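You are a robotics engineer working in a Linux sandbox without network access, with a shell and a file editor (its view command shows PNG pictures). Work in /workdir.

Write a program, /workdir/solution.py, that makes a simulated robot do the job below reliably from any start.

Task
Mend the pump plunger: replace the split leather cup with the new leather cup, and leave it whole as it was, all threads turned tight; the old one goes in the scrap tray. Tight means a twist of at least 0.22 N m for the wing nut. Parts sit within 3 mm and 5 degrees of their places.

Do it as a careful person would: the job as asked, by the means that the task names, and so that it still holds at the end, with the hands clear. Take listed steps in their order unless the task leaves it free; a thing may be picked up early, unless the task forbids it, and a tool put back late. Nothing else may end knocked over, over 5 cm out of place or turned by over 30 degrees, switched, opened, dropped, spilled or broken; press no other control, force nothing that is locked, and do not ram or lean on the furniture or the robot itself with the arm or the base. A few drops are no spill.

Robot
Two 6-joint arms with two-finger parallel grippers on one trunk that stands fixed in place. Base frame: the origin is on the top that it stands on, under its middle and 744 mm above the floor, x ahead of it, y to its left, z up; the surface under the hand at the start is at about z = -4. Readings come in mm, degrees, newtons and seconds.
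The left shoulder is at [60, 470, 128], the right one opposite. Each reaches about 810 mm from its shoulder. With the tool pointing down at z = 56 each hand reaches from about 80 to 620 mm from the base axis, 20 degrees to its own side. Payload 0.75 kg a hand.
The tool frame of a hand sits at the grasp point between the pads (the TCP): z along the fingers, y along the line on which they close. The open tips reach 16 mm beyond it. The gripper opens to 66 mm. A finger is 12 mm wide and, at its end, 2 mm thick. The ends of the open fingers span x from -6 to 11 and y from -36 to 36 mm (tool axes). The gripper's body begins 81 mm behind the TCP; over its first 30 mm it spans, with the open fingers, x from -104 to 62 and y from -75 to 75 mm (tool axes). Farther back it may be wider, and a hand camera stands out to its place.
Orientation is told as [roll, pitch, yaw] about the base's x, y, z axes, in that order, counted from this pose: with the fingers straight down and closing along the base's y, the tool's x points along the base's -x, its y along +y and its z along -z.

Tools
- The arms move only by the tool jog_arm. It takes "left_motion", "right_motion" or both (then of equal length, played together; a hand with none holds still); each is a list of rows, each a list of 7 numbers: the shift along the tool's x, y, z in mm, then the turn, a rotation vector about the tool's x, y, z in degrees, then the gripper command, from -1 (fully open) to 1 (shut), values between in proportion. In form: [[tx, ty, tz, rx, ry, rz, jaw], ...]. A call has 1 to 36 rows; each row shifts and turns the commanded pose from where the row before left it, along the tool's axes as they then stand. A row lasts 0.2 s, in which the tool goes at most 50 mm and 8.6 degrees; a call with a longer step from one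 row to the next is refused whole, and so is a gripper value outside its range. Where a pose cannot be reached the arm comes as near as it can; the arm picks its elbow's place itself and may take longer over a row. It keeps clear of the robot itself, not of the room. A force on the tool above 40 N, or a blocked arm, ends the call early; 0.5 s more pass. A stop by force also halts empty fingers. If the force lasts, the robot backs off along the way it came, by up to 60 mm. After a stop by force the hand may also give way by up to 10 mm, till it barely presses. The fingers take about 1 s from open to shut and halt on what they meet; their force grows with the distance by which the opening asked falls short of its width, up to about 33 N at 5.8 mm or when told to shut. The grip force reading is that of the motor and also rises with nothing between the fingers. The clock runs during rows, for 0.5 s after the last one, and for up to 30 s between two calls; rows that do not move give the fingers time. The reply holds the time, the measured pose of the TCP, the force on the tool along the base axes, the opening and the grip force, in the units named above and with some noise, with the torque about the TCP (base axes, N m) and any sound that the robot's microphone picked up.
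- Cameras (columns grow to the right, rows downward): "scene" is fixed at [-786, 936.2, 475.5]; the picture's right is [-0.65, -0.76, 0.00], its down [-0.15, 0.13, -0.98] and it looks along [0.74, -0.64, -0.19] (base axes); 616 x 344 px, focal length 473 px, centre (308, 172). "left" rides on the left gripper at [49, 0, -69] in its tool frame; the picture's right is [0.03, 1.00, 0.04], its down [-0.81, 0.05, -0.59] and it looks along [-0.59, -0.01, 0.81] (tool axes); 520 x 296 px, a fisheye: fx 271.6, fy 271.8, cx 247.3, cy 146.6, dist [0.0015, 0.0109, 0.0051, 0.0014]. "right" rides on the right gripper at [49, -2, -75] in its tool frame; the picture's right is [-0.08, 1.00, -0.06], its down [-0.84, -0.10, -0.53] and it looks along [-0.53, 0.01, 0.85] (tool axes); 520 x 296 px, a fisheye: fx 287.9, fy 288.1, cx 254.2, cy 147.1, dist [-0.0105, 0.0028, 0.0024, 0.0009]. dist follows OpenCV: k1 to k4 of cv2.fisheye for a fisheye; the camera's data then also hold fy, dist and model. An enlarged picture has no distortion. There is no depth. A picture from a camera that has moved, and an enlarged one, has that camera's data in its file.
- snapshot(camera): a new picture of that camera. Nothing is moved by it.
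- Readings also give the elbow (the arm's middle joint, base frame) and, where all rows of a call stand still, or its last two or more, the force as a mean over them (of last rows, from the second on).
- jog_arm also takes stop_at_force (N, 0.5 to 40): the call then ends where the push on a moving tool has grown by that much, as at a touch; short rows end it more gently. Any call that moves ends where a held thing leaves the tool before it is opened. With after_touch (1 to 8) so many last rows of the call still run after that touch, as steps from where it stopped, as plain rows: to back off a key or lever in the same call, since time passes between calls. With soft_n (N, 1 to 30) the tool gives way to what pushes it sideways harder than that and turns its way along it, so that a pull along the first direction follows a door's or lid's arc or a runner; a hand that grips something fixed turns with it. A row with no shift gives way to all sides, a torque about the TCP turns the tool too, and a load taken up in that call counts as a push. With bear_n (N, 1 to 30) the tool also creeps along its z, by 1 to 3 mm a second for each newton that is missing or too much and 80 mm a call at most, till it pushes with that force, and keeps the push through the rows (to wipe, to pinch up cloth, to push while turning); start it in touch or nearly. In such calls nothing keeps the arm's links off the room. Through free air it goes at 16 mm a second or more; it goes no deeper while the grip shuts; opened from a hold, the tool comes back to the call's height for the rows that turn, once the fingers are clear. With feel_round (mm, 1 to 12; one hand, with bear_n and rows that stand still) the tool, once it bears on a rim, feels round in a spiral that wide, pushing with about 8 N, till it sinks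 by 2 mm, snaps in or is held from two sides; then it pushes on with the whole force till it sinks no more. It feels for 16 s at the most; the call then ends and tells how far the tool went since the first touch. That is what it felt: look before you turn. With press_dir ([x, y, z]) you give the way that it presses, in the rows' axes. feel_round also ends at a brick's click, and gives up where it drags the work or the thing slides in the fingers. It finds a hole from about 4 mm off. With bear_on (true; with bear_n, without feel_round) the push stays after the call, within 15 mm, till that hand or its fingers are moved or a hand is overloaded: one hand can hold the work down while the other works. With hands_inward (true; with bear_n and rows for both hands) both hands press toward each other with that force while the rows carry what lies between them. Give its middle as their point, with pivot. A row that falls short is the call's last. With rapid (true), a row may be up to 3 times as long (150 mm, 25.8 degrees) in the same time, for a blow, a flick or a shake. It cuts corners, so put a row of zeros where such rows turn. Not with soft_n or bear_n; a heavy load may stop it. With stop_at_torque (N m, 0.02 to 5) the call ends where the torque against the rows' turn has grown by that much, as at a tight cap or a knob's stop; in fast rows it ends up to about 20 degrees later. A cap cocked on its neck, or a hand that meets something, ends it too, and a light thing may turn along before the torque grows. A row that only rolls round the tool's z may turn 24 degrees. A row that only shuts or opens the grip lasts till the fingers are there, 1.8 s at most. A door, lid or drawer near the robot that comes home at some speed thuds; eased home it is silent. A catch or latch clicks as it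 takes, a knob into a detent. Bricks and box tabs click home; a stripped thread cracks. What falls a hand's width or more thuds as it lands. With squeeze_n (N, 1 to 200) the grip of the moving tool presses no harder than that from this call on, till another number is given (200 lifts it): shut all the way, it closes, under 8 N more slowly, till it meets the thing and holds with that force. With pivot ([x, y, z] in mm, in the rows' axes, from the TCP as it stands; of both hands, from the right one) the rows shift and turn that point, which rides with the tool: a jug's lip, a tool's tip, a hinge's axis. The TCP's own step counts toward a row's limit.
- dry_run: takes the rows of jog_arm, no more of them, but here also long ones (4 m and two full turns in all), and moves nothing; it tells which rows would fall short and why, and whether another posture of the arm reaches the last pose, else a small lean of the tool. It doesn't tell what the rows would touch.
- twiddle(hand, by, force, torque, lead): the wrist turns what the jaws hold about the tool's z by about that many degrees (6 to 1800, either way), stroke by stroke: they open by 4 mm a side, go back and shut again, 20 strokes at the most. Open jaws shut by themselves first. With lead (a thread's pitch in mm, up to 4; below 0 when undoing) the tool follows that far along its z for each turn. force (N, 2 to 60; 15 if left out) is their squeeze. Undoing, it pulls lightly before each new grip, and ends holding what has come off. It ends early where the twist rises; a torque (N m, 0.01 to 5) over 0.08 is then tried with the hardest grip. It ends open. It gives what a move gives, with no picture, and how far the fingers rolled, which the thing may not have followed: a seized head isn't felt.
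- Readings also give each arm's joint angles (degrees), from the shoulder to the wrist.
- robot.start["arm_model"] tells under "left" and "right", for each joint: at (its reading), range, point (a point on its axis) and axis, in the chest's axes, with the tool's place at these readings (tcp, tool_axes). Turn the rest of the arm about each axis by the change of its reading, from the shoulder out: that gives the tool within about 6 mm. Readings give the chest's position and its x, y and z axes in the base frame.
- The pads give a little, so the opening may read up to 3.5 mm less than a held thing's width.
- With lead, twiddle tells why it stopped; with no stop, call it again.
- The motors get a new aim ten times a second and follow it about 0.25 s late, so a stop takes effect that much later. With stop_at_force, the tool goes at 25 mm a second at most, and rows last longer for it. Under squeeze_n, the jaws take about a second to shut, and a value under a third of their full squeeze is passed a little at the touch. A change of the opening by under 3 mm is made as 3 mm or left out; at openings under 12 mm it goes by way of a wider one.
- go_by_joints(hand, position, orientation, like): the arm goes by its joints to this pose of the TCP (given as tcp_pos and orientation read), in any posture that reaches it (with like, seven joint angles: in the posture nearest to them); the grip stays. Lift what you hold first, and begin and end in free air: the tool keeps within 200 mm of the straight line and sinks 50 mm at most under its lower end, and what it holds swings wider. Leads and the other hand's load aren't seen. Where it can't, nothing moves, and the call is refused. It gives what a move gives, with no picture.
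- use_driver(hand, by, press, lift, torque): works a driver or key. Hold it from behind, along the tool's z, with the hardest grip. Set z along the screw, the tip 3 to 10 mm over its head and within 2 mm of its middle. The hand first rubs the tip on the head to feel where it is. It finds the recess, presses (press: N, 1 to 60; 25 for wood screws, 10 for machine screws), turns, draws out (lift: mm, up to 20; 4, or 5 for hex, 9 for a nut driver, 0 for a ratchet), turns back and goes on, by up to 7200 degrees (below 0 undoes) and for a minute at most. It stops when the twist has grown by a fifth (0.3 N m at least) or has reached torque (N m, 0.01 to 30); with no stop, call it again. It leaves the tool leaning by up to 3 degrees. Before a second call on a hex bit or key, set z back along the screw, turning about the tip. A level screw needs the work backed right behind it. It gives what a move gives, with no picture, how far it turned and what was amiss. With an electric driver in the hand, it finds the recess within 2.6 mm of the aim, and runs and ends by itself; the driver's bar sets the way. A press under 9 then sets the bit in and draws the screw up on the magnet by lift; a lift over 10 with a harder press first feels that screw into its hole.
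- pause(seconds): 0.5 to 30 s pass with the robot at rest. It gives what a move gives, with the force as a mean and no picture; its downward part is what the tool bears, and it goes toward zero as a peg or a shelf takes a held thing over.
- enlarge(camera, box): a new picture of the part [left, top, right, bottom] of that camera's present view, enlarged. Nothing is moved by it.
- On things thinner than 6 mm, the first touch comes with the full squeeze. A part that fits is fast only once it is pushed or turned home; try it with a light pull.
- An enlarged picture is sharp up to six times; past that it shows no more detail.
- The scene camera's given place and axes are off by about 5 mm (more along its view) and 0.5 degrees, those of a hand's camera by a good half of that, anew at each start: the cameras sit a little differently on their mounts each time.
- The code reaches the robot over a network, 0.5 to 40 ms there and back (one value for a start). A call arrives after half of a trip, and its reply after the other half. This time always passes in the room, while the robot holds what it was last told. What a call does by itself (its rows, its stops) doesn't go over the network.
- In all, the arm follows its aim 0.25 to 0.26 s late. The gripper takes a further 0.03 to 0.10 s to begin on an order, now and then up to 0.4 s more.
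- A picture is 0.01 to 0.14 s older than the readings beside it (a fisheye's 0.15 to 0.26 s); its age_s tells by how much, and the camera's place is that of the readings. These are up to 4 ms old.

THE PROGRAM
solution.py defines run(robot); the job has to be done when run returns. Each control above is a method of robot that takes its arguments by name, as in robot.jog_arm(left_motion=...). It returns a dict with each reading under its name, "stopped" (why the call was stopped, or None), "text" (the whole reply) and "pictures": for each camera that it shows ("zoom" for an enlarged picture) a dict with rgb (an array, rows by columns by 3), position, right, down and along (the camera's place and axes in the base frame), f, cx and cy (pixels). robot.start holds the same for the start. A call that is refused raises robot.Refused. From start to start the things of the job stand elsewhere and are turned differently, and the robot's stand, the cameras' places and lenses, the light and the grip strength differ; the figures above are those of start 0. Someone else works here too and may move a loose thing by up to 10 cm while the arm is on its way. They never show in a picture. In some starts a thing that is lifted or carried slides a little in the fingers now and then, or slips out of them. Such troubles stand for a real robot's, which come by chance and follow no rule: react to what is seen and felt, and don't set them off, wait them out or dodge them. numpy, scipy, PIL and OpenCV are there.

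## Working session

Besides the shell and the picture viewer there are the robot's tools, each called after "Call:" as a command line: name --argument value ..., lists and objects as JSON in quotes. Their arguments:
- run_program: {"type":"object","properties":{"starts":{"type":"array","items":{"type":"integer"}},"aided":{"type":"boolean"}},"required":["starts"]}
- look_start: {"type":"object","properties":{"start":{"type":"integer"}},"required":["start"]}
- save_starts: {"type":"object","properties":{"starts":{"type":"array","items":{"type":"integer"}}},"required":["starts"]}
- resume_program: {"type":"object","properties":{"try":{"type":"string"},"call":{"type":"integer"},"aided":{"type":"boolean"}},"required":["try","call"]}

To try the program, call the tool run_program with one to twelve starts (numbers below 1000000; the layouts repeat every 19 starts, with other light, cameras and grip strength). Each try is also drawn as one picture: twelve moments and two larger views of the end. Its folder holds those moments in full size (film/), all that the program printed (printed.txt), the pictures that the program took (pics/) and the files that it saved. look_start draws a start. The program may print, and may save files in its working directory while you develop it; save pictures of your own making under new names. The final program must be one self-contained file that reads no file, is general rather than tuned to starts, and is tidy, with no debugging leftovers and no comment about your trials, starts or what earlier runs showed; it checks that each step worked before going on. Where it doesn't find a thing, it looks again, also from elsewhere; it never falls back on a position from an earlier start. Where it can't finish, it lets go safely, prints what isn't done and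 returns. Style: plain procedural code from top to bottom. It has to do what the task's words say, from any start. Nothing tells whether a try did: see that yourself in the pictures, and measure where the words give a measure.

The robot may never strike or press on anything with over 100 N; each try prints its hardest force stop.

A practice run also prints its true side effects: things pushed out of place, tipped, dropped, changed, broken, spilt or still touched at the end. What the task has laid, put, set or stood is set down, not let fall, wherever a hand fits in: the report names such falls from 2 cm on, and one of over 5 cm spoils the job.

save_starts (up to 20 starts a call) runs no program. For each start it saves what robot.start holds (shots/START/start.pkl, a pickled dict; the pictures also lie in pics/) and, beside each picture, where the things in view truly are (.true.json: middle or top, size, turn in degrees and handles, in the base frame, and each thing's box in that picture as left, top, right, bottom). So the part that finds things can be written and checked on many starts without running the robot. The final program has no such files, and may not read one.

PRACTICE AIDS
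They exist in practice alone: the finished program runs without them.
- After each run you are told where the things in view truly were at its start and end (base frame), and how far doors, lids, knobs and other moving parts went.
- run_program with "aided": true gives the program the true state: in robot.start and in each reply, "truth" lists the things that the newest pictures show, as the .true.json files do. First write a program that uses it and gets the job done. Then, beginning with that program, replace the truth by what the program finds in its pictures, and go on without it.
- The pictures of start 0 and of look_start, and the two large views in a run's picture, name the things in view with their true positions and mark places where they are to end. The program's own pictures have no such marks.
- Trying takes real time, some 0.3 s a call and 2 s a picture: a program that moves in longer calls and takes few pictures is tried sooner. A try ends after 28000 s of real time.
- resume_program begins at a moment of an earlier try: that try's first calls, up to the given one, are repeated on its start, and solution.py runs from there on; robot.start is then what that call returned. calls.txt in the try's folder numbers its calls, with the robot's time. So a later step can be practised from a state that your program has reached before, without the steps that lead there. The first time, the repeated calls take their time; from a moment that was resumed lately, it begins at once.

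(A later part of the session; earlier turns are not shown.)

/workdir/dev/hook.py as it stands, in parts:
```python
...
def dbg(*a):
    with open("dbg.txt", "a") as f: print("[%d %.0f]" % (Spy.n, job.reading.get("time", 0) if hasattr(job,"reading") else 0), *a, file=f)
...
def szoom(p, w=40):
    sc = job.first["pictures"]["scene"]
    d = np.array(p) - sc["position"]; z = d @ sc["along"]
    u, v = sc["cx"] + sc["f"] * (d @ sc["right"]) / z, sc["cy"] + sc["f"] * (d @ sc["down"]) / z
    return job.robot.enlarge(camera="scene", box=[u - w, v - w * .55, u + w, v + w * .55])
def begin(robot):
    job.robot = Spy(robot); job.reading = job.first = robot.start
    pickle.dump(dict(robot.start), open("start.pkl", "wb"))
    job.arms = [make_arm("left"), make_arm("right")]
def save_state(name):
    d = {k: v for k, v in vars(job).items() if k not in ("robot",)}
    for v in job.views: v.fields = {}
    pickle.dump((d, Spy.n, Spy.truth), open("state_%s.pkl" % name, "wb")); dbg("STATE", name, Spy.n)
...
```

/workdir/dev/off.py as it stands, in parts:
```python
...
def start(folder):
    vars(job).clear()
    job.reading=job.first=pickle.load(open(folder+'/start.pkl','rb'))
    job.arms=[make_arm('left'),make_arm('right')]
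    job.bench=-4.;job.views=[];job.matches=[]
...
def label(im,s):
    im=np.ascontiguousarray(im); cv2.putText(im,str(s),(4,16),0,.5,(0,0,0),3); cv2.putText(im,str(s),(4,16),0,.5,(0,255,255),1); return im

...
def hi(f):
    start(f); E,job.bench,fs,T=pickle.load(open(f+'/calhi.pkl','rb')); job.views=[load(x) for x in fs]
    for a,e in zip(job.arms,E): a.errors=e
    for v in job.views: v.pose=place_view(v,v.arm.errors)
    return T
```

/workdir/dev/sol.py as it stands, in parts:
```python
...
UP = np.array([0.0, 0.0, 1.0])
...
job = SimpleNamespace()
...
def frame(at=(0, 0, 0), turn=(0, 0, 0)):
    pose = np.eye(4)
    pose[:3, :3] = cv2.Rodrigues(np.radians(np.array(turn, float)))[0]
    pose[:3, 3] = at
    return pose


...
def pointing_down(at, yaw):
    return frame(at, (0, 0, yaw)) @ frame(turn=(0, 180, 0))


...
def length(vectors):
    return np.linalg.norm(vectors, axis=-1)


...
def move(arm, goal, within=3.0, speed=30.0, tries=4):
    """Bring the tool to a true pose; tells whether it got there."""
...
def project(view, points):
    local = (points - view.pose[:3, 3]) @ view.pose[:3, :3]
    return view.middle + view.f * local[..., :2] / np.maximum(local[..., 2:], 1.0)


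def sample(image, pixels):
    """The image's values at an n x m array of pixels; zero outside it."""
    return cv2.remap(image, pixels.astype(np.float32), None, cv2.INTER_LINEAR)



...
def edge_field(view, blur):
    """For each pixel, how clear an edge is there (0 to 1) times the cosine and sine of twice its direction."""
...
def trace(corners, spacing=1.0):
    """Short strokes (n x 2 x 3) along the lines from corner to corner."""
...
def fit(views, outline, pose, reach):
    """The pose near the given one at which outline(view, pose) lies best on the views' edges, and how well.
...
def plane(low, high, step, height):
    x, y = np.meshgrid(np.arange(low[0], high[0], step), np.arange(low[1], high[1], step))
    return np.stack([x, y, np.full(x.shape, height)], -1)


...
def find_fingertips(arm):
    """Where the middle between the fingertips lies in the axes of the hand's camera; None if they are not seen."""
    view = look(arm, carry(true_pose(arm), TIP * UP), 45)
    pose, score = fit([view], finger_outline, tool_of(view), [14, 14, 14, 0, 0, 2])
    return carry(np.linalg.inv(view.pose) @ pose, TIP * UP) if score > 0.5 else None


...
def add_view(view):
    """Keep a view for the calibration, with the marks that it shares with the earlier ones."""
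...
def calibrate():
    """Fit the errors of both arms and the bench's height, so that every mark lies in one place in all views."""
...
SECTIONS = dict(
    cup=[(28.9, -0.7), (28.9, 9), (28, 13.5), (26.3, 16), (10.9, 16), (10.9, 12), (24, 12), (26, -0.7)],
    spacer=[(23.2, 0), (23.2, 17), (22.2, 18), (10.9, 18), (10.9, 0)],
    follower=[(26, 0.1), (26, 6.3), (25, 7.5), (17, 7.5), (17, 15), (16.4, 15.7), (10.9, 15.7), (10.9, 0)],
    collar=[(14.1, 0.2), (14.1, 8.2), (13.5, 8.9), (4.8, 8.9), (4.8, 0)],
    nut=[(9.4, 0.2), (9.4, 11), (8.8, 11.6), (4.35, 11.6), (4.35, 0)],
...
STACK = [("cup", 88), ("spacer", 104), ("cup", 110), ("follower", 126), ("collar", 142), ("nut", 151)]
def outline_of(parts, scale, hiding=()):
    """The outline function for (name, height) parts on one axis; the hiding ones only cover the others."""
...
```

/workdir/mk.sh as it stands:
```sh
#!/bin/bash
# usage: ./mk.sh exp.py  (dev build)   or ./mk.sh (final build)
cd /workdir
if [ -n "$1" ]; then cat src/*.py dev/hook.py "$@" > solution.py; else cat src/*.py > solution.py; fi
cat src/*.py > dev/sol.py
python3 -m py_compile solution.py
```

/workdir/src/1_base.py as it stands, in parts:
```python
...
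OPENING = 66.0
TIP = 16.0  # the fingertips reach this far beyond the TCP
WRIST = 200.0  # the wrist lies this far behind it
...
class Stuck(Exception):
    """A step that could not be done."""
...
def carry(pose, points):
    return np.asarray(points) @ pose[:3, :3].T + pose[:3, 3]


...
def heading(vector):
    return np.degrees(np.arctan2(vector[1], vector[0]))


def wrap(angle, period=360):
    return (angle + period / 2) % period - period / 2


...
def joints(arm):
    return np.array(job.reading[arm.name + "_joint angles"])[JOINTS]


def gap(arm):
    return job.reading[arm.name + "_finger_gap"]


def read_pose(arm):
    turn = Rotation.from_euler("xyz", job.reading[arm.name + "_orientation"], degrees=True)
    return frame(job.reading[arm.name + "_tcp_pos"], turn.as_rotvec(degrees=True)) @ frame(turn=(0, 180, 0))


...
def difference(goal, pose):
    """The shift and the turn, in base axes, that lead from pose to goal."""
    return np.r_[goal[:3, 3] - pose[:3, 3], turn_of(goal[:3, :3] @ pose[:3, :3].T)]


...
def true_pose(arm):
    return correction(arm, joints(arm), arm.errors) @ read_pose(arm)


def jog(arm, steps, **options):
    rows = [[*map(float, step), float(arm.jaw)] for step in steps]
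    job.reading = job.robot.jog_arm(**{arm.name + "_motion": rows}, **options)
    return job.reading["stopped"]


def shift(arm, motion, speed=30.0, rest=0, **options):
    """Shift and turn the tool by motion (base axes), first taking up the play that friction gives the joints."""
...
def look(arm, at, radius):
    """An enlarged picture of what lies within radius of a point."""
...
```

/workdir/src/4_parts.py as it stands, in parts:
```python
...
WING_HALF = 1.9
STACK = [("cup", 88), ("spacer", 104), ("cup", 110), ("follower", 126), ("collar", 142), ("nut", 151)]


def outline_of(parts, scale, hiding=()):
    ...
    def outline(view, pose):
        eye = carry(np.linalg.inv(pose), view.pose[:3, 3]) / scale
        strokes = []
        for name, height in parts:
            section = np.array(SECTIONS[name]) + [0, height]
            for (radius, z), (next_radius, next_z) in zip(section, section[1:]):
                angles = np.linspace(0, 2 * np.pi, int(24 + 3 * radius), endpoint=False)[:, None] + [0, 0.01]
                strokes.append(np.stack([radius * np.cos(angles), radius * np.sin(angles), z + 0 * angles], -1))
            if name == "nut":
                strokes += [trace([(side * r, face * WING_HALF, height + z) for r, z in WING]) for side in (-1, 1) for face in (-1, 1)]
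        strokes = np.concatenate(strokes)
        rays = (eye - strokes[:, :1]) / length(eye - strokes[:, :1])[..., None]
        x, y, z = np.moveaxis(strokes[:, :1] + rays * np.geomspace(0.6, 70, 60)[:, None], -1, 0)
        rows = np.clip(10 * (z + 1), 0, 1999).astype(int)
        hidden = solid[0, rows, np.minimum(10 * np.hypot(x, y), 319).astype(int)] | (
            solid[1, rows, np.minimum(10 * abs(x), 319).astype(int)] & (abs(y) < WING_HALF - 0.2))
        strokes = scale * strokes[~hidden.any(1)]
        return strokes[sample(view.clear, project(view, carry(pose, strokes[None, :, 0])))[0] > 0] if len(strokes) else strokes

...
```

View /workdir/pics/m7.png

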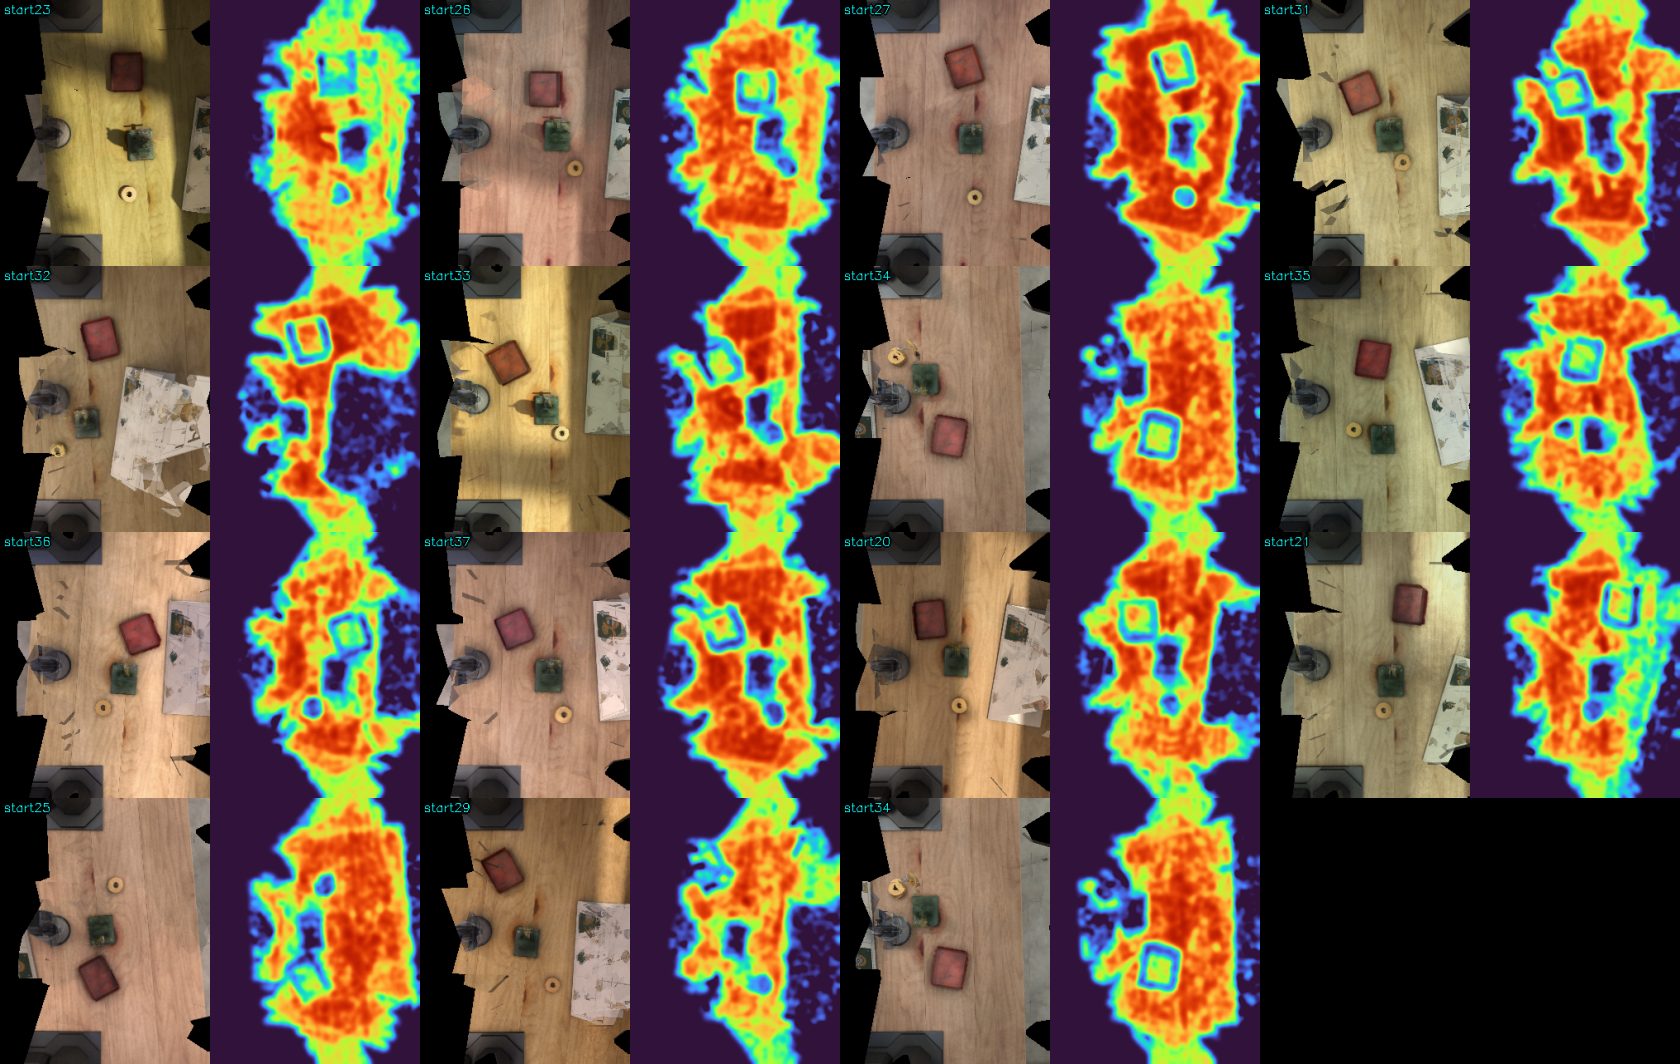

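```bash
cd /workdir && cat > src/5_survey.py <<'E'

# ---------------------------------------------------------------- finding things

AREA = np.array([(-150, -480), (560, 480)])  # the part of the bench that the arms can work on
CELL = 1.5


def from_above(view, grid):
    """The view's colours on a level grid, and 1 where it shows them."""
    pixels = project(view, grid)
    shown = cv2.erode(sample(view.clear, pixels), np.ones((7, 7))) * (length(grid - view.pose[:3, 3]) < 560)
    return sample(view.rgb, pixels), shown.astype(np.float32)


def bare_bench(views):
    """True for the cells of AREA where all views show the same grain at the bench's height."""
    grid = plane(*AREA, CELL, job.bench)
    total = squares = count = 0
    for view in views:
        rgb, shown = from_above(view, grid)
        grey = np.log(rgb.mean(2, dtype=np.float32) + 10)
        grain = cv2.GaussianBlur(grey, (0, 0), 0.9) - cv2.GaussianBlur(grey, (0, 0), 2.5)
        grain *= shown / np.sqrt(cv2.GaussianBlur(grain ** 2, (0, 0), 3) + 1e-6)
        total, squares, count = total + grain, squares + grain ** 2, count + shown
    return cv2.GaussianBlur(total ** 2 - squares, (0, 0), 6) > 0.33 * (cv2.GaussianBlur((count - 1) * squares, (0, 0), 6) + 0.5)


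def ring_places(views, rings, area, step, count):
    """The places in the area where level circles, given as (radius, height), lie best on the views' edges."""
    total = seen = 0
    for radius, height in rings:
        grid = plane(*area, step, height)
        x, y = np.meshgrid(*[np.arange(-int(radius / step) - 1, int(radius / step) + 2)] * 2)
        ring = np.maximum(1 - abs(np.hypot(x, y) - radius / step), 0)
        ring, twice = ring / ring.sum(), 2 * np.arctan2(y, x)
        for view in views:
            rgb, shown = from_above(view, grid)
            field = edge_field(SimpleNamespace(rgb=rgb, fields={}), 1) * shown[..., None]
            total += cv2.filter2D(field[..., 0], -1, ring * np.cos(twice)) + cv2.filter2D(field[..., 1], -1, ring * np.sin(twice))
            seen += cv2.filter2D(shown, -1, ring)
    score = total / (seen + 0.2 * len(rings) * len(views))
    peaks = ndimage.maximum_filter(score, int(20 / step)) == score
    return grid[peaks][np.argsort(-score[peaks])[:count], :2]


def on_bench(place):
    return np.r_[place[:2], job.bench]


def views_of(point, views):
    """Up to five of the views, the nearest ones that show the point."""
    showing = [view for view in views if sample(view.clear, project(view, point[None, None]))[0, 0]]
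    return sorted(showing, key=lambda view: length(view.pose[:3, 3] - point))[:5]


def best(fits):
    return max(fits, key=lambda found: found[1])


def find_plunger(views):
    """The foot of the plunger's axis and its rough scale; None if no view shows it."""
    fits = []
    for scale in (0.92, 0.96, 1.0, 1.04, 1.08):
        rings = [(scale * radius, job.bench + scale * height) for radius, height in ((25.6, 133), (14, 150.5), (9.1, 163))]
        outline = outline_of(STACK[:5], scale)
        for place in ring_places(views, rings, [(-40, -330), (480, 330)], 2, 2):
            foot = on_bench(place)
            fits.append((*fit(views_of(foot + 140 * UP, views), outline, frame(foot), [5, 5, 4]), scale))
    pose, score, scale = best(fits)
    dbg("plunger", [(f[0][:3, 3].round(), round(f[1], 2), f[2]) for f in sorted(fits, key=lambda f: -f[1])])
    return (on_bench(pose[:3, 3]), scale + (pose[2, 3] - job.bench) / 140) if score > 0.2 else None


def find_tray(views):
    """The middle of the red scrap tray and the direction of its long side; None if the views don't show it."""
    grid = plane(*AREA, 3, job.bench + 13)
    redness = []
    for view in views:
        rgb, shown = from_above(view, grid)
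        red, green, _ = np.log(cv2.blur(rgb, (3, 3)) + 6.0).transpose(2, 0, 1)
        redness.append(np.ma.masked_array(red - green - np.median((red - green)[shown > 0]), shown == 0))
    redness = np.ma.median(np.ma.array(redness), 0).filled(0)
    peak = ndimage.uniform_filter(redness, 25).max()
    blobs, _ = ndimage.label(ndimage.binary_opening(ndimage.binary_fill_holes(redness > 0.5 * peak), np.ones((11, 11))))
    if peak < 0.15 or not blobs.any():
        return None
    cells = grid[blobs == np.bincount(blobs.ravel())[1:].argmax() + 1]
    middle, sides, angle = cv2.minAreaRect(cells[:, :2].astype(np.float32))
    dbg("tray", np.round(middle), np.round(sides), round(peak, 2))
    if not (75 < min(sides) and max(sides) < 190):
        return None
    return SimpleNamespace(at=on_bench(middle), yaw=angle + 90 * (sides[0] < sides[1]))


def search(part, views, area):
    """Where in the area a loose part lies on the bench; None if the views don't show it there."""
    section = job.scale * np.array(SECTIONS[part.shape])
    rings = [(radius, job.bench + height) for radius, height in section[section[:, 1] > 0.8 * section[:, 1].max()]]
    fits = [(None, 0)]
    for place in ring_places(views, rings, area, 1.2, 8):
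        if all(length(place - other.pose[:2, 3]) > 20 for other in job.parts if other is not part):
            fits.append(fit(views_of(on_bench(place), views), outline_of([(part.shape, 0)], job.scale), frame(on_bench(place)), [3, 3, 3]))
    pose, score = best(fits)
    dbg("search", part.name, [(f[0][:3, 3].round(), round(f[1], 2)) for f in sorted(fits[1:], key=lambda f: -f[1])[:3]])
    return pose if score > 0.25 else None

E
cat > src/6_round.py <<'E'

def leaning(at, yaw, lean):
    return pointing_down(at, yaw) @ frame(turn=(0, -lean, 0))


def park(arm):
    move(arm, pointing_down((260, 330 * arm.side, 320), -40 * arm.side), 10, 45)

E
mv src/6_nut.py src/8_nut.py
sed -i 's#cat src/\*.py > dev/sol.py#(cat src/*.py; echo "def dbg(*a): print(*a)") > dev/sol.py#' mk.sh
./mk.sh dev/e3.py
cat > dev/t10.py <<'E'
from off import *
np.set_printoptions(legacy='1.25')
def d(*a):
    if a[0]=='plunger':
        b=a[1][0]; print('  plunger',b,[x[1] for x in a[1] if length(x[0][:2]-b[0][:2])>15][:1])
    else: print('  ',*a)
sol.dbg=d
for f in sorted(glob.glob('runs/01[01]_*'))[int(sys.argv[1])::2]:
    T=hi(f); t=time.time(); print(f,T['wing nut']['centre'],T['new']['centre'],T['scrap tray']['centre'],round(T['new']['size'][0]/56,2))
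    foot,job.scale=find_plunger(job.views); t1=time.time()
    find_tray(job.views); t2=time.time()
    job.parts=[SimpleNamespace(pose=frame(foot))]
    search(SimpleNamespace(name='new',shape='cup'),job.views,AREA); print('   s %.2f'%job.scale,np.diff([t,t1,t2,time.time()]))
E
export OMP_NUM_THREADS=1; (python3 dev/t10.py 0 > /tmp/a0 2>&1 & python3 dev/t10.py 1 > /tmp/a1 2>&1; wait); cat /tmp/a0 /tmp/a1 | sed 's/array//g; s/  */ /g'
```

```text
runs/010_start23 [306.0, 42.0, 160.0] [263.0, 216.0, 7.0] [253.0, -218.0, 11.0] 0.98
 plunger (([308., 43., -4.]), 0.42, 1.0) [0.11]
 tray [ 256. -218.] [141. 117.] 0.48
 search new [(([264., 218., -4.]), 0.63), (([ 226., -175., -2.]), 0.14), (([287., 16., -6.]), 0.14)]
 s 1.00 [3.81 0.09 3.49]
runs/010_start27 [276.0, 25.0, 147.0] [286.0, 231.0, 2.0] [253.0, -235.0, 9.0] 0.93
 plunger (([272., 23., -1.]), 0.42, 0.92) [0.06]
 tray [ 248. -237.] [142. 120.] 0.34
 search new [(([285., 229., -3.]), 0.65), (([ 140., -382., -4.]), 0.18), (([255., -16., -6.]), 0.17)]
 s 0.94 [3.86 0.08 3.36]
runs/010_start32 [120.0, 89.0, 147.0] [18.0, 181.0, 4.0] [164.0, -215.0, 8.0] 0.93
 plunger (([116., 89., -2.]), 0.48, 0.92) [0.07]
 tray [ 163. -216.] [144. 119.] 0.47
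 search new [(([ 14., 181., -2.]), 0.54), (([ 20., 167., -3.]), 0.16), (([133., 52., 0.]), 0.15)]
 s 0.93 [3.85 0.07 3.37]
runs/010_start34 [108.0, -71.0, 160.0] [9.0, -146.0, 4.0] [193.0, 135.0, 9.0] 1.0
 plunger (([109., -73., 1.]), 0.48, 1.0) [0.08]
 tray [195. 132.] [124. 146.] 0.34
 search new [(([ 9., -147., -0.]), 0.48), (([129., -46., -2.]), 0.16), (([176., 94., -2.]), 0.14)]
 s 1.01 [3.48 0.07 3.54]
runs/010_start36 [246.0, 51.0, 161.0] [170.0, 154.0, 5.0] [302.0, -110.0, 9.0] 1.0
 plunger (([249., 50., -1.]), 0.49, 1.0) [0.08]
 tray [ 304. -111.] [128. 123.] 0.52
 search new [(([173., 153., -2.]), 0.57), (([232., 18., -1.]), 0.17), (([ 321., -159., -1.]), 0.16)]
 s 1.01 [3.78 0.08 3.31]
runs/011_start20 [222.0, -11.0, 158.0] [229.0, 146.0, 7.0] [128.0, -164.0, 11.0] 0.96
 plunger (([222., -12., 2.]), 0.44, 0.96) [0.15]
 tray [ 125. -164.] [144. 115.] 0.35
 search new [(([230., 145., 1.]), 0.66), (([ 432., -135., 3.]), 0.19), (([ 418., -133., 3.]), 0.16)]
 s 0.97 [3.74 0.07 3.29]
runs/011_start25 [167.0, -2.0, 156.0] [215.0, -165.0, 3.0] [160.0, 170.0, 8.0] 0.96
 plunger (([168., -4., -3.]), 0.42, 0.96) [0.16]
 tray [158. 166.] [144. 109.] 0.31
 search new [(([ 217., -167., -5.]), 0.64), (([ 154., -383., -7.]), 0.18), (([187., 24., -3.]), 0.15)]
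 s 0.97 [3.69 0.07 3.39]
runs/011_start34 [108.0, -71.0, 160.0] [9.0, -146.0, 4.0] [193.0, 135.0, 9.0] 1.0
 plunger (([110., -73., -1.]), 0.47, 1.0) [0.07]
 tray [196. 131.] [124. 146.] 0.34
 search new [(([ 9., -147., -3.]), 0.5), (([129., -47., -5.]), 0.16), (([175., 95., -5.]), 0.15)]
 s 1.01 [3.6 0.08 3.32]
runs/010_start26 [295.0, 11.0, 159.0] [356.0, 128.0, 5.0] [250.0, -158.0, 11.0] 0.98
 plunger (([295., 11., 2.]), 0.43, 0.96) [0.06]
 tray [ 262. -158.] [129. 135.] 0.26
 search new [(([357., 127., -0.]), 0.58), (([515., 41., 2.]), 0.16), (([278., -18., -3.]), 0.15)]
 s 0.98 [4.04 0.08 3.47]
runs/010_start31 [261.0, 8.0, 169.0] [304.0, 105.0, 5.0] [158.0, -144.0, 8.0] 1.05
 plunger (([269., 8., -3.]), 0.47, 1.04) [0.08]
 tray [ 165. -143.] [135. 125.] 0.41
 search new [(([312., 106., -5.]), 0.58), (([288., -29., -5.]), 0.17), (([246., -36., -5.]), 0.16)]
 s 1.05 [3.84 0.08 3.43]
runs/010_start33 [261.0, 42.0, 148.0] [311.0, 125.0, 3.0] [127.0, -130.0, 7.0] 0.93
 plunger (([259., 41., -2.]), 0.47, 0.92) [0.14]
 tray [ 123. -131.] [134. 123.] 0.4
 search new [(([310., 124., -3.]), 0.68), (([295., 124., -6.]), 0.25), (([ 175., -112., -2.]), 0.2)]
 s 0.93 [3.91 0.08 3.4 ]
runs/010_start35 [244.0, 147.0, 151.0] [142.0, 113.0, 3.0] [211.0, -141.0, 7.0] 0.95
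 plunger (([243., 144., -4.]), 0.43, 0.96) [0.06]
 tray [ 208. -142.] [119. 136.] 0.69
 search new [(([141., 111., -3.]), 0.61), (([ 420., -100., -1.]), 0.16), (([408., -95., -0.]), 0.16)]
 s 0.95 [3.85 0.08 3.46]
runs/010_start37 [266.0, 39.0, 172.0] [317.0, 176.0, 8.0] [141.0, -131.0, 12.0] 1.05
 plunger (([264., 40., 4.]), 0.41, 1.04) [0.05]
 tray [ 142. -129.] [131. 120.] 0.31
 search new [(([315., 177., 1.]), 0.62), (([ 462., -132., 3.]), 0.19), (([245., -6., -0.]), 0.17)]
 s 1.06 [3.94 0.07 3.35]
runs/011_start21 [273.0, 59.0, 156.0] [244.0, 164.0, -1.0] [338.0, -215.0, 3.0] 1.02
 plunger (([273., 58., -7.]), 0.44, 1.0) [0.1]
 tray [ 338. -219.] [119. 143.] 0.36
 search new [(([244., 163., -9.]), 0.58), (([515., 23., -7.]), 0.23), (([512., 33., -7.]), 0.17)]
 s 1.02 [3.72 0.07 3.34]
runs/011_start29 [180.0, 42.0, 146.0] [270.0, 193.0, 0.0] [96.0, -214.0, 5.0] 0.95
 plunger (([186., 42., -6.]), 0.47, 0.92) [0.12]
 tray [ 100. -216.] [141. 112.] 0.37
 search new [(([277., 192., -10.]), 0.55), (([162., 2., -11.]), 0.18), (([ 155., -193., -12.]), 0.16)]
 s 0.95 [3.49 0.08 3.36]
```

```bash
cd /workdir && rm src/6_round.py && cat > src/6_plan.py <<'E'

# ---------------------------------------------------------------- where a hand fits in

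REACH = 582.0  # from the shoulder to the wrist, with the elbow still a little bent
LEANS = (0, 15, 30, 40)
HAND = np.array([(x, side * y, z) for side in (-1, 1) for x, y, z in [
    (-3, 36, 14), (9, 36, 14), (-7, 42, 0), (12, 42, 0), (-16, 54, -34), (20, 54, -34), (62, 18, -66), (42, 18, -66),
    (-104, 22, -95), (-70, 22, -95), *[(x, y, -81) for x in (-30, 0, 30) for y in (15, 45, 75)]]], float)
GRIP_HEIGHT = dict(cup=8.5, spacer=10, follower=14, collar=6.8, nut=10)  # of the spot 4 mm behind the fingertips
GRIP_WIDTH = dict(cup=57.5, spacer=46, follower=33.5, collar=28, nut=42.5)


def leaning(at, yaw, lean):
    return pointing_down(at, yaw) @ frame(turn=(0, -lean, 0))


def facing(arm, point):
    return heading(point - arm.points[0])


def grasp(shape, at, yaw, lean):
    """The tool's pose for holding a part that stands at a place."""
    return leaning(at + GRIP_HEIGHT[shape] * job.scale * UP, yaw, lean) @ frame((-2.0 * (shape != "nut"), 0, 4 - TIP))


def obstacles(but):
    """Upright cylinders (x, y, radius, height) round all that is known to stand on the bench."""
    found = [(0, 0, 52, 400), (*job.foot[:2], 68, 65), (*job.foot[:2], 31, job.stack_top), (*job.foot[:2], 12, 178)]
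    found += [(*arm.points[0, :2], 70, 180) for arm in job.arms]
    found += [(*carry(frame(job.tray.at, job.tray.yaw * UP), (x, y, 0))[:2], 42, 27) for x in (-36, 36) for y in (-24, 24)]
    found += [(*part.pose[:2, 3], 31, 25) for part in job.parts if part is not but and part.place == "bench"]
    return np.array(found)


def bare_radius(points):
    """How far the bare bench reaches round each point; below zero where there is none."""
    cells = (points[..., :2] - AREA[0]) / CELL
    return ndimage.map_coordinates(job.bare, [cells[..., 1], cells[..., 0]], order=0, mode="nearest")


def clearance(points, but):
    """The room round each point. What is neither bare bench nor a known thing is taken to rise steeply."""
    height = points[..., 2] - job.bench
    room = bare_radius(points) + height / 3
    for x, y, radius, top in obstacles(but):
        room = np.minimum(room, np.maximum(np.hypot(points[..., 0] - x, points[..., 1] - y) - radius, height - top))
    return room


def approaches(arm, part, places, lean):
    """For each place, the room that the arm has at its best yaw to hold the part there, and that yaw."""
    places, yaws, rooms, merits = np.atleast_2d(places), np.arange(0, 360, 15), [], []
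    for yaw in yaws:
        pose = grasp(part.shape, 0 * UP, yaw, lean)
        wrists = places + carry(pose, -WRIST * UP)
        spans = wrists - arm.points[1]
        forearm = wrists[:, None] - spans[:, None] * np.linspace(0, 0.3, 5)[:, None] * [1, 1, 0]
        room = np.minimum(clearance(places[:, None] + carry(pose, HAND), part).min(1), clearance(forearm, part).min(1) - 32)
        roll = abs(wrap(heading(spans.T) - yaw))
        rooms.append(np.where((length(spans) < REACH) & (length(spans[:, :2]) > 140) & (roll < 150), room, -1000))
        merits.append(np.minimum(rooms[-1], 25) - roll / (10 if lean else 30))
    choice = np.argmax(merits, 0)
    return np.array(rooms)[choice, np.arange(len(places))], yaws[choice]


def free_place(part, hands):
    """A place on the bare bench, near the plunger, where each of the (arm, lean) can hold the part; and the room there."""
    places = plane(*AREA, 14, job.bench).reshape(-1, 3)
    around = np.minimum(clearance(places, part), length(places - job.foot) - 90) - 36
    plates = np.min([abs(places - arm.points[0])[:, :2].max(1) for arm in job.arms], 0)
    usable = (around > 0) & (plates > 145)
    places, room = places[usable], around[usable] + 8
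    if not len(places):
        raise Stuck("there is no room on the bench for the " + part.name)
    for arm, lean in hands:
        room = np.minimum(room, approaches(arm, part, places, lean)[0])
    choice = np.argmax(np.minimum(room, 26) - length(places - job.foot) / 60 - length(places - hands[0][0].points[0]) / 80)
    return places[choice], room[choice]

E
cat > src/7_hands.py <<'E'

# ---------------------------------------------------------------- moving about

CARRY_HEIGHT = 232.0  # of the TCP above the bench


def raised(pose, by):
    return frame(by * UP) @ pose


def aloft(arm, pose):
    """The pose at carrying height above this one, leaning outward as far as the arm's reach calls for."""
    pose = raised(pose, job.bench + CARRY_HEIGHT - pose[2, 3])
    outward = frame(turn=carry(frame(turn=facing(arm, pose[:3, 3]) * UP), (0, -2, 0)))[:3, :3]
    for _ in range(30):
        if length(carry(pose, -WRIST * UP) - arm.points[1]) > REACH + 5:
            pose[:3, :3] = outward @ pose[:3, :3]
    return pose


def travel(arm, goal, within=3.0):
    """Go to a pose by way of the carrying height."""
    now = true_pose(arm)
    miss = difference(goal, now)
    if length(miss[:2]) > 15 or length(miss[3:]) > 20:
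        if now[2, 3] < job.bench + CARRY_HEIGHT - 15:
            move(arm, raised(now, np.clip(job.bench + 70 - now[2, 3], 0, 50)), 12)
            move(arm, aloft(arm, now), 12)
        if goal[2, 3] < job.bench + CARRY_HEIGHT - 5:
            move(arm, aloft(arm, goal), 8)
    if true_pose(arm)[2, 3] > goal[2, 3] + 40:
        move(arm, raised(goal, 12), 12, 25)
    if not move(arm, goal, within, 20):
        raise Stuck(f"the {arm.name} hand does not get to where it has to")


def park(arm):
    travel(arm, pointing_down((260, 330 * arm.side, 320), -40 * arm.side), 12)


def creep(arm, goal, step, push=5.0, play=0.0):
    """Go straight up or down to goal in small steps, holding its line to within play; tells how far short it was held up."""
    way, behind = np.sign(goal[2, 3] - true_pose(arm)[2, 3]), 0.0
    miss = difference(goal, true_pose(arm))
    for _ in range(60):
        if way * miss[2] < 0.5 or behind > push:
            break
        ahead = min(step, 0.7 * way * miss[2] + 0.3 + behind / 2)
        aside = 0.7 * miss[:2] * max(0, 1 - play / (length(miss[:2]) + 1e-6))
        shift(arm, np.r_[aside, way * ahead, 0.3 * miss[3:]])
        left, miss = miss[2], difference(goal, true_pose(arm))
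        went = way * (left - miss[2])
        behind = behind + ahead if went < 0.25 * ahead else 0.0
        dbg("   creep", miss, round(went, 1), round(behind, 1))
    if behind > push:
        jog(arm, [np.r_[-way * behind * UP @ read_pose(arm)[:3, :3], 0, 0, 0]])
    return way * miss[2]


def set_jaw(arm, opening):
    arm.jaw = max(-1.0, 1 - 2 * opening / OPENING)
    jog(arm, [np.zeros(6)] * 2)


def width(part):
    return GRIP_WIDTH[part.shape] * job.scale


# ---------------------------------------------------------------- handling the parts

def see(arm, part, pose, reach):
    """Look at a part that should be near this pose; its pose and how well it fits."""
    view = look(arm, carry(pose, 8 * UP), 1.25 * max(width(part) / 2, SECTIONS[part.shape][0][0]) + reach[0])
    return (*fit([view], outline_of([(part.shape, 0)], job.scale), pose, reach), view)


def check_hold(arm):
    """Measure where the held part sits in the fingers."""
    part, tool = arm.held, true_pose(arm)
    pose, score, view = see(arm, part, tool @ arm.hold, [7, 2, 7])
    tilted, better = fit([view], outline_of([(part.shape, 0)], job.scale), pose, [3, 1, 4, 4, 8])
    dbg("hold", part.name, carry(np.linalg.inv(tool), pose[:3, 3]), round(score, 2), "was", arm.hold[:3, 3], "tilt", difference(np.linalg.inv(pose) @ tilted, np.eye(4)), round(better, 2), "gap", gap(arm), round(width(part), 1))
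    if score < 0.25 or abs(gap(arm) - width(part)) > 4:
        raise Stuck("lost " + part.name)
    arm.hold = np.linalg.inv(tool) @ pose


def close_on(arm, part):
    set_jaw(arm, 0)
    tool = true_pose(arm)
    arm.held, part.place = part, "hand"
    arm.hold = np.linalg.inv(tool) @ frame(part.pose[:3, 3], (heading(tool[:3, 1]) - 90) * UP)
    arm.hold[1, 3] = 0
    check_hold(arm)


def let_go(arm, place):
    part = arm.held
    part.pose, part.place, arm.held = true_pose(arm) @ arm.hold, place, None
    part.pose = frame(part.pose[:3, 3], (heading(part.pose[:3, 1]) - 90) * UP)
    set_jaw(arm, width(part) + 12)


def holding_at(arm, at, yaw):
    """The tool's pose that stands the held part upright at a place."""
    return frame(at, yaw * UP) @ np.linalg.inv(arm.hold)


def pick_up(arm, part, lean=0):
    room, (yaw,) = approaches(arm, part, part.pose[:3, 3], lean)
    dbg("pick_up", part.name, arm.name, part.pose[:3, 3], room, yaw, lean)
    if part.shape == "nut":
        yaw = heading(part.pose[:3, 0])
    arm.jaw = max(-1.0, 1 - 2 * (width(part) + 16) / OPENING)
    travel(arm, raised(grasp(part.shape, part.pose[:3, 3], yaw, lean), 28), 4)
    part.pose, score, _ = see(arm, part, part.pose, [12, 12, 4, 0, 0, 10 * (part.shape == "nut")])
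    dbg("seen", part.pose[:3, 3], round(score, 2))
    if score < 0.25:
        raise Stuck("moved " + part.name)
    creep(arm, grasp(part.shape, part.pose[:3, 3], yaw, lean), 4)
    close_on(arm, part)
    move(arm, raised(true_pose(arm), 25), 8, 8)
    check_hold(arm)


def set_down(arm, at, yaw, place):
    part = arm.held
    dbg("set_down", part.name, arm.name, at, yaw)
    travel(arm, holding_at(arm, at + (35 if place == "tray" else 20) * UP, yaw), 4)
    check_hold(arm)
    short = creep(arm, holding_at(arm, at - 3 * UP, yaw), 3, play=1.5)
    let_go(arm, place)
    creep(arm, raised(true_pose(arm), 20), 7, 15)
    pose, score, _ = see(arm, part, part.pose, [8, 8, 4, 0, 0, 10 * (part.shape == "nut")])
    dbg("laid", round(short - 3, 1), pose[:3, 3], pose[:3, 3] - part.pose[:3, 3], round(score, 2))
    part.pose = pose


def lay_aside(arm, lean=0, then=()):
    at, room = free_place(arm.held, [(arm, lean), *then])
    dbg("free", at, room)
    set_down(arm, at, approaches(arm, arm.held, at, lean)[1][0], "bench")


def on_rod(height):
    return job.foot + height * job.scale * UP


def take_off(arm, part):
    yaw = facing(arm, job.foot)
    arm.jaw = max(-1.0, 1 - 2 * (width(part) + 12) / OPENING)
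    travel(arm, pointing_down(on_rod(STUD_TOP) + (TIP + 14) * UP, yaw))
    creep(arm, raised(grasp(part.shape, on_rod(part.seat), yaw, 0), 18), 7, 10)
    part.pose, score, _ = see(arm, part, frame(on_rod(part.seat)), [4, 4, 4])
    dbg("take_off", part.name, part.pose[:3, 3] - on_rod(part.seat), round(score, 2))
    creep(arm, grasp(part.shape, part.pose[:3, 3], yaw, 0), 3)
    close_on(arm, part)
    watch(arm)
    creep(arm, holding_at(arm, np.r_[part.pose[:2, 3], on_rod(STUD_TOP)[2] + 12], yaw), 5, 12, play=0.4)
    check_hold(arm)
    watch(arm)


def put_on(arm, seat):
    part, yaw = arm.held, facing(arm, job.foot)
    travel(arm, holding_at(arm, on_rod(STUD_TOP) + 16 * UP, yaw), 2)
    check_hold(arm)
    short = creep(arm, holding_at(arm, on_rod(seat) - 3 * UP, yaw), 2, 7)
    dbg("put_on", part.name, round(short - 3, 1))
    watch(arm)
    check_hold(arm)
    if part.shape == "nut":
        return
    if short > 5.5:
        raise Stuck("jam " + part.name)
    let_go(arm, "rod")
    creep(arm, pointing_down(on_rod(STUD_TOP) + (TIP + 10) * UP, yaw), 7, 15)
    pose, score, _ = see(arm, part, part.pose, [4, 4, 8])
    dbg("seated", pose[:3, 3] - on_rod(seat), round(score, 2))

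E
cat > src/8_nut.py <<'E'

# ---------------------------------------------------------------- the plunger and its wing nut

def lowered(parts, by):
    return [(name, height - by) for name, height in parts]


def measure_plunger(arm):
    """Look at the plunger from all round, for its axis, its size and the way that its nut stands."""
    top, views = on_rod(NUT_SEAT), []
    for yaw, lean in ((-115, 0), (115, 0), (0, 25), (0, 0)):
        travel(arm, leaning(top + 68 * UP, facing(arm, top) + yaw, lean), 6)
        views.append(look(arm, top - 20 * UP, 52))
    pose, reach = frame(top), 10
    for step in (0.012, 0.003):
        fits = [(*fit(views, outline_of(lowered(STACK[:5], NUT_SEAT), scale), pose, [reach] * 3), scale)
                for scale in job.scale + step * np.arange(-3, 4)]
        (pose, score, job.scale), reach = best(fits), 2
    if score < 0.25:
        raise Stuck("the plunger could not be measured")
    job.foot = pose[:3, 3] - NUT_SEAT * job.scale * UP
    outline = outline_of([("nut", 0)], job.scale)
    nut = best(fit(views, outline, pose @ frame(1.5 * UP, yaw * UP), [0, 0, 4, 0, 0, 9]) for yaw in range(0, 180, 10))[0]
    sides = np.radians(facing(arm, top) + np.arange(140, 221, 4))
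    wall = 28.9 * job.scale * np.stack([np.cos(sides), np.sin(sides), 0 * sides], -1)
    shades = [np.median(sample(views[2].rgb, project(views[2], on_rod(seat + 5) + wall[None]))[..., 0]) for seat in (88, 110)]
    dbg("measured", round(score, 2), job.scale, job.foot, job.bench, nut[2, 3] - pose[2, 3], shades)
    return nut, 2 * int(np.argmin(shades))


def see_nut(arm, nut):
    """Measure the nut on its stud anew."""
    view = look(arm, nut.pose[:3, 3], 40)
    below = outline_of(lowered(STACK[2:5], NUT_SEAT), job.scale, [("nut", nut.rise)])
    seat, seat_score = fit([view], below, raised(nut.pose, -nut.rise), [4, 4, 4])
    nut.pose, score = fit([view], outline_of([("nut", 0)], job.scale), raised(seat, nut.rise), [1.5, 1.5, 6, 0, 0, 15])
    nut.rise = nut.pose[2, 3] - seat[2, 3]
    dbg("nut", seat[:3, 3] - on_rod(NUT_SEAT), round(seat_score, 2), nut.pose[:3, 3] - seat[:3, 3], round(heading(nut.pose[:3, 0]), 1), round(score, 2), "in tool", carry(np.linalg.inv(true_pose(arm)), nut.pose[:3, 3]))


def wing_grasp(arm, nut, roll):
    """The tool's pose across the nut's wing tips, with the wrist's last joint within 90 degrees of roll."""
    yaw = facing(arm, job.foot) - roll
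    return grasp("nut", nut.pose[:3, 3], yaw + wrap(heading(nut.pose[:3, 0]) - yaw, 180), 0)


def take_wings(arm, nut):
    for _ in range(4):
        see_nut(arm, nut)
        goal = wing_grasp(arm, nut, joints(arm)[5])
        miss = difference(goal, true_pose(arm))
        move(arm, goal, 1.8, tries=3)
        if length(miss[:3]) < 7:
            break
    set_jaw(arm, 0)


def roll(arm, angle, step=20, **options):
    before, count = joints(arm)[5], int(np.ceil(abs(angle) / step))
    stopped = jog(arm, [np.r_[0, 0, 0, 0, 0, angle / count]] * count, **options)
    return joints(arm)[5] - before, stopped


def turn_nut(arm, nut, angle, **options):
    went, stopped = roll(arm, angle, **options)
    nut.pose, nut.rise = nut.pose @ frame(-PITCH * went / 360 * UP, -went * UP), nut.rise - PITCH * went / 360
    dbg("turned", round(went, 1), stopped, gap(arm), job.reading[arm.name + "_torque"])
    return stopped


def unscrew(arm, nut):
    nut.rise = nut.pose[2, 3] - on_rod(NUT_SEAT)[2]
    travel(arm, raised(wing_grasp(arm, nut, 72), 30))
    for _ in range(26):
        take_wings(arm, nut)
        turn_nut(arm, nut, -min(180, joints(arm)[5] + 168))
        if nut.rise > 7.8 * job.scale:
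            before, z = nut.rise, true_pose(arm)[2, 3]
            creep(arm, raised(true_pose(arm), 3), 2, 3)
            see_nut(arm, nut)
            dbg("pull", true_pose(arm)[2, 3] - z, nut.rise - before)
            if nut.rise > before + 1.5:
                close_on(arm, nut)
                creep(arm, raised(true_pose(arm), 15), 5)
                return check_hold(arm)
        set_jaw(arm, OPENING)
        if joints(arm)[5] < -15:
            roll(arm, 180)
    raise Stuck("the wing nut does not come off")


def screw_on(arm, nut):
    put_on(arm, NUT_SEAT + 8)
    nut.pose = true_pose(arm) @ arm.hold
    nut.rise = nut.pose[2, 3] - on_rod(NUT_SEAT)[2]
    see_nut(arm, nut)
    for _ in range(26):
        if turn_nut(arm, nut, min(180, 168 - joints(arm)[5]), step=20 if nut.rise > 2 else 8, stop_at_torque=0.35):
            break
        watch(arm)
        set_jaw(arm, OPENING)
        if joints(arm)[5] > 15:
            roll(arm, -180)
        take_wings(arm, nut)
    see_nut(arm, nut)
    set_jaw(arm, OPENING)
    see_nut(arm, nut)

E
cat > src/9_run.py <<'E'

# ---------------------------------------------------------------- the job

def sweep(arm, stations):
    for x, y, z, yaw, lean in stations:
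        move(arm, leaning((x, y * arm.side, z), yaw * arm.side, lean), 10, 45)
        add_view(look(arm, carry(true_pose(arm), (-50, 0, 300)), 250))


def survey():
    job.bench, job.views, job.matches, job.parts = -4.0, [], [], []
    for arm in job.arms:
        arm.jaw = -0.4
        park(arm)
    for arm in job.arms:
        arm.tips = find_fingertips(arm)
        arm.jaw = -1
        sweep(arm, [(260, 330, 320, -40, 0), (330, 220, 310, -130, 0), (230, 110, 305, -160, -8), (130, 230, 305, -175, -8),
                    (150, 130, 310, -70, 15), (220, 120, 305, -10, 0), (100, 220, 310, 70, 10)])
        park(arm)
    calibrate()
    job.foot, job.scale = find_plunger(job.views)
    job.stack_top = 185
    job.tray = find_tray(job.views)
    new = SimpleNamespace(name="new cup", shape="cup", place="bench")
    new.pose = search(new, job.views, AREA)
    job.parts.append(new)
    bare, cells = bare_bench(job.views), plane(*AREA, CELL, job.bench)
    for at, radius in ((job.foot, 125), (job.tray.at, 115), (new.pose[:3, 3], 55)):
        bare |= length(cells - at) < radius
    bare = ndimage.binary_closing(bare, iterations=8)
    job.bare = CELL * (ndimage.distance_transform_edt(bare) - ndimage.distance_transform_edt(~bare))
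    for arm in job.arms:
        places = plane((120, 150), (330, 340), 10, job.bench + 110).reshape(-1, 3)
        x, y, z = places[clearance(places * [1, arm.side, 1], None).argmax()]
        dbg("low", x, y, clearance(places * [1, arm.side, 1], None).max())
        travel(arm, pointing_down((x, y * arm.side, z + 40), 50 * arm.side), 10)
        sweep(arm, [(x, y, z + 40, 50, 0), (x, y, z, -40, 12), (x, y, z - 25, -110, 0), (x, y, z - 5, -170, 0), (x, y, z - 30, -60, -10)])
        park(arm)
    calibrate()
    job.foot[2] = job.tray.at[2] = new.pose[2, 3] = job.bench
    return new


def use(arm):
    """Make way for an arm."""
    for other in job.arms:
        if other is not arm:
            park(other)
    return arm


def scrap(arm, old):
    floor = job.tray.at + 4 * UP
    ways = [(other, lean, yaw) for other in job.arms for lean in LEANS for room, (yaw,) in [approaches(other, old, floor + 30 * UP, lean)] if room > 0]
    dbg("scrap ways", [(w[0].name, w[1], w[2]) for w in ways])
    for other, lean, yaw in ways:
        if other is arm and lean == 0:
            return set_down(arm, floor, yaw, "tray")
    other, lean, yaw = max(ways, key=lambda way: min(free_place(old, [(arm, 0), way[:2]])[1], 20) - way[1] / 5)
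    lay_aside(arm, 0, [(other, lean)])
    pick_up(use(other), old, lean)
    set_down(other, floor, yaw, "tray")


def fetch(arm, part):
    if approaches(arm, part, part.pose[:3, 3], 0)[0] < 10:
        ways = [(other, lean, room) for other in job.arms for lean in LEANS for room in approaches(other, part, part.pose[:3, 3], lean)[0] if room > -100]
        other, lean, _ = max(ways, key=lambda way: min(way[2], free_place(part, [way[:2], (arm, 0)])[1], 20) - way[1] / 5)
        if other is not arm or lean:
            pick_up(use(other), part, lean)
            lay_aside(other, lean, [(arm, 0)])
    pick_up(use(arm), part)


def mend():
    new = survey()
    stage("survey")
    arm = min(job.arms, key=lambda arm: length(job.foot - arm.points[0]))
    nut_pose, level = measure_plunger(arm)
    names = ["lower cup", "spacer", "upper cup", "follower", "collar", "wing nut"]
    stack = [SimpleNamespace(name=name, shape=shape, seat=seat, place="rod", pose=frame(on_rod(seat))) for name, (shape, seat) in zip(names, STACK)]
    job.parts += stack
    old, nut = stack[level], stack[-1]
    nut.pose, new.seat = nut_pose, old.seat
    unscrew(arm, nut)
    stage("off")
    lay_aside(arm)
    for part in stack[-2:level:-1]:
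        take_off(arm, part)
        job.stack_top = part.seat * job.scale + 12
        lay_aside(arm)
    take_off(arm, old)
    job.stack_top = old.seat * job.scale + 12
    scrap(arm, old)
    stage("scrapped")
    for part in [new, *stack[level + 1:-1]]:
        fetch(arm, part)
        put_on(arm, part.seat)
        job.stack_top = part.seat * job.scale + 18
    fetch(arm, nut)
    stage("nut")
    screw_on(arm, nut)
    park(arm)
E
python3 - <<'E'
s=open('src/4_parts.py').read()
s=s.replace('''("nut", 151)]
''','''("nut", 151)]
NUT_SEAT, STUD_TOP, PITCH = 151, 162, 1.25
''')
# wings along y of the part's frame
s=s.replace("trace([(side * r, face * WING_HALF, height + z)","trace([(face * WING_HALF, side * r, height + z)")
s=s.replace("np.minimum(10 * abs(x), 319).astype(int)] & (abs(y) < WING_HALF","np.minimum(10 * abs(y), 319).astype(int)] & (abs(x) < WING_HALF")
open('src/4_parts.py','w').write(s)
E
cat > dev/e4.py <<'E'
def stage(name): save_state(name)
def watch(arm): szoom(on_rod(135), 30)
def run(robot):
    begin(robot)
    try: mend()
    except Stuck as e: print("STUCK", e); dbg("STUCK", e)
    except Exception: print(traceback.format_exc()[-500:])
E
./mk.sh dev/e4.py; python3 - <<'E'
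import sys; sys.path.insert(0,'dev')
from off import *
start('runs/011_start20'); print(job.arms[0].points, job.arms[1].points[:2], job.arms[0].limits.T)
E
```

```text
[[ 60.  470.1  79.9]
 [ 60.  470.1 127.9]
 [138.7 334.7 390.6]
 [226.2 184.2 489.2]
 [269.9 109.  538.5]
 [269.2 110.2 433.7]] [[  60.  -469.9   79.9]
 [  60.  -469.9  127.9]] [[-175. -104.    2. -175. -105. -175.]
 [ 175.   70.  178.  175.  126.  175.]]
```

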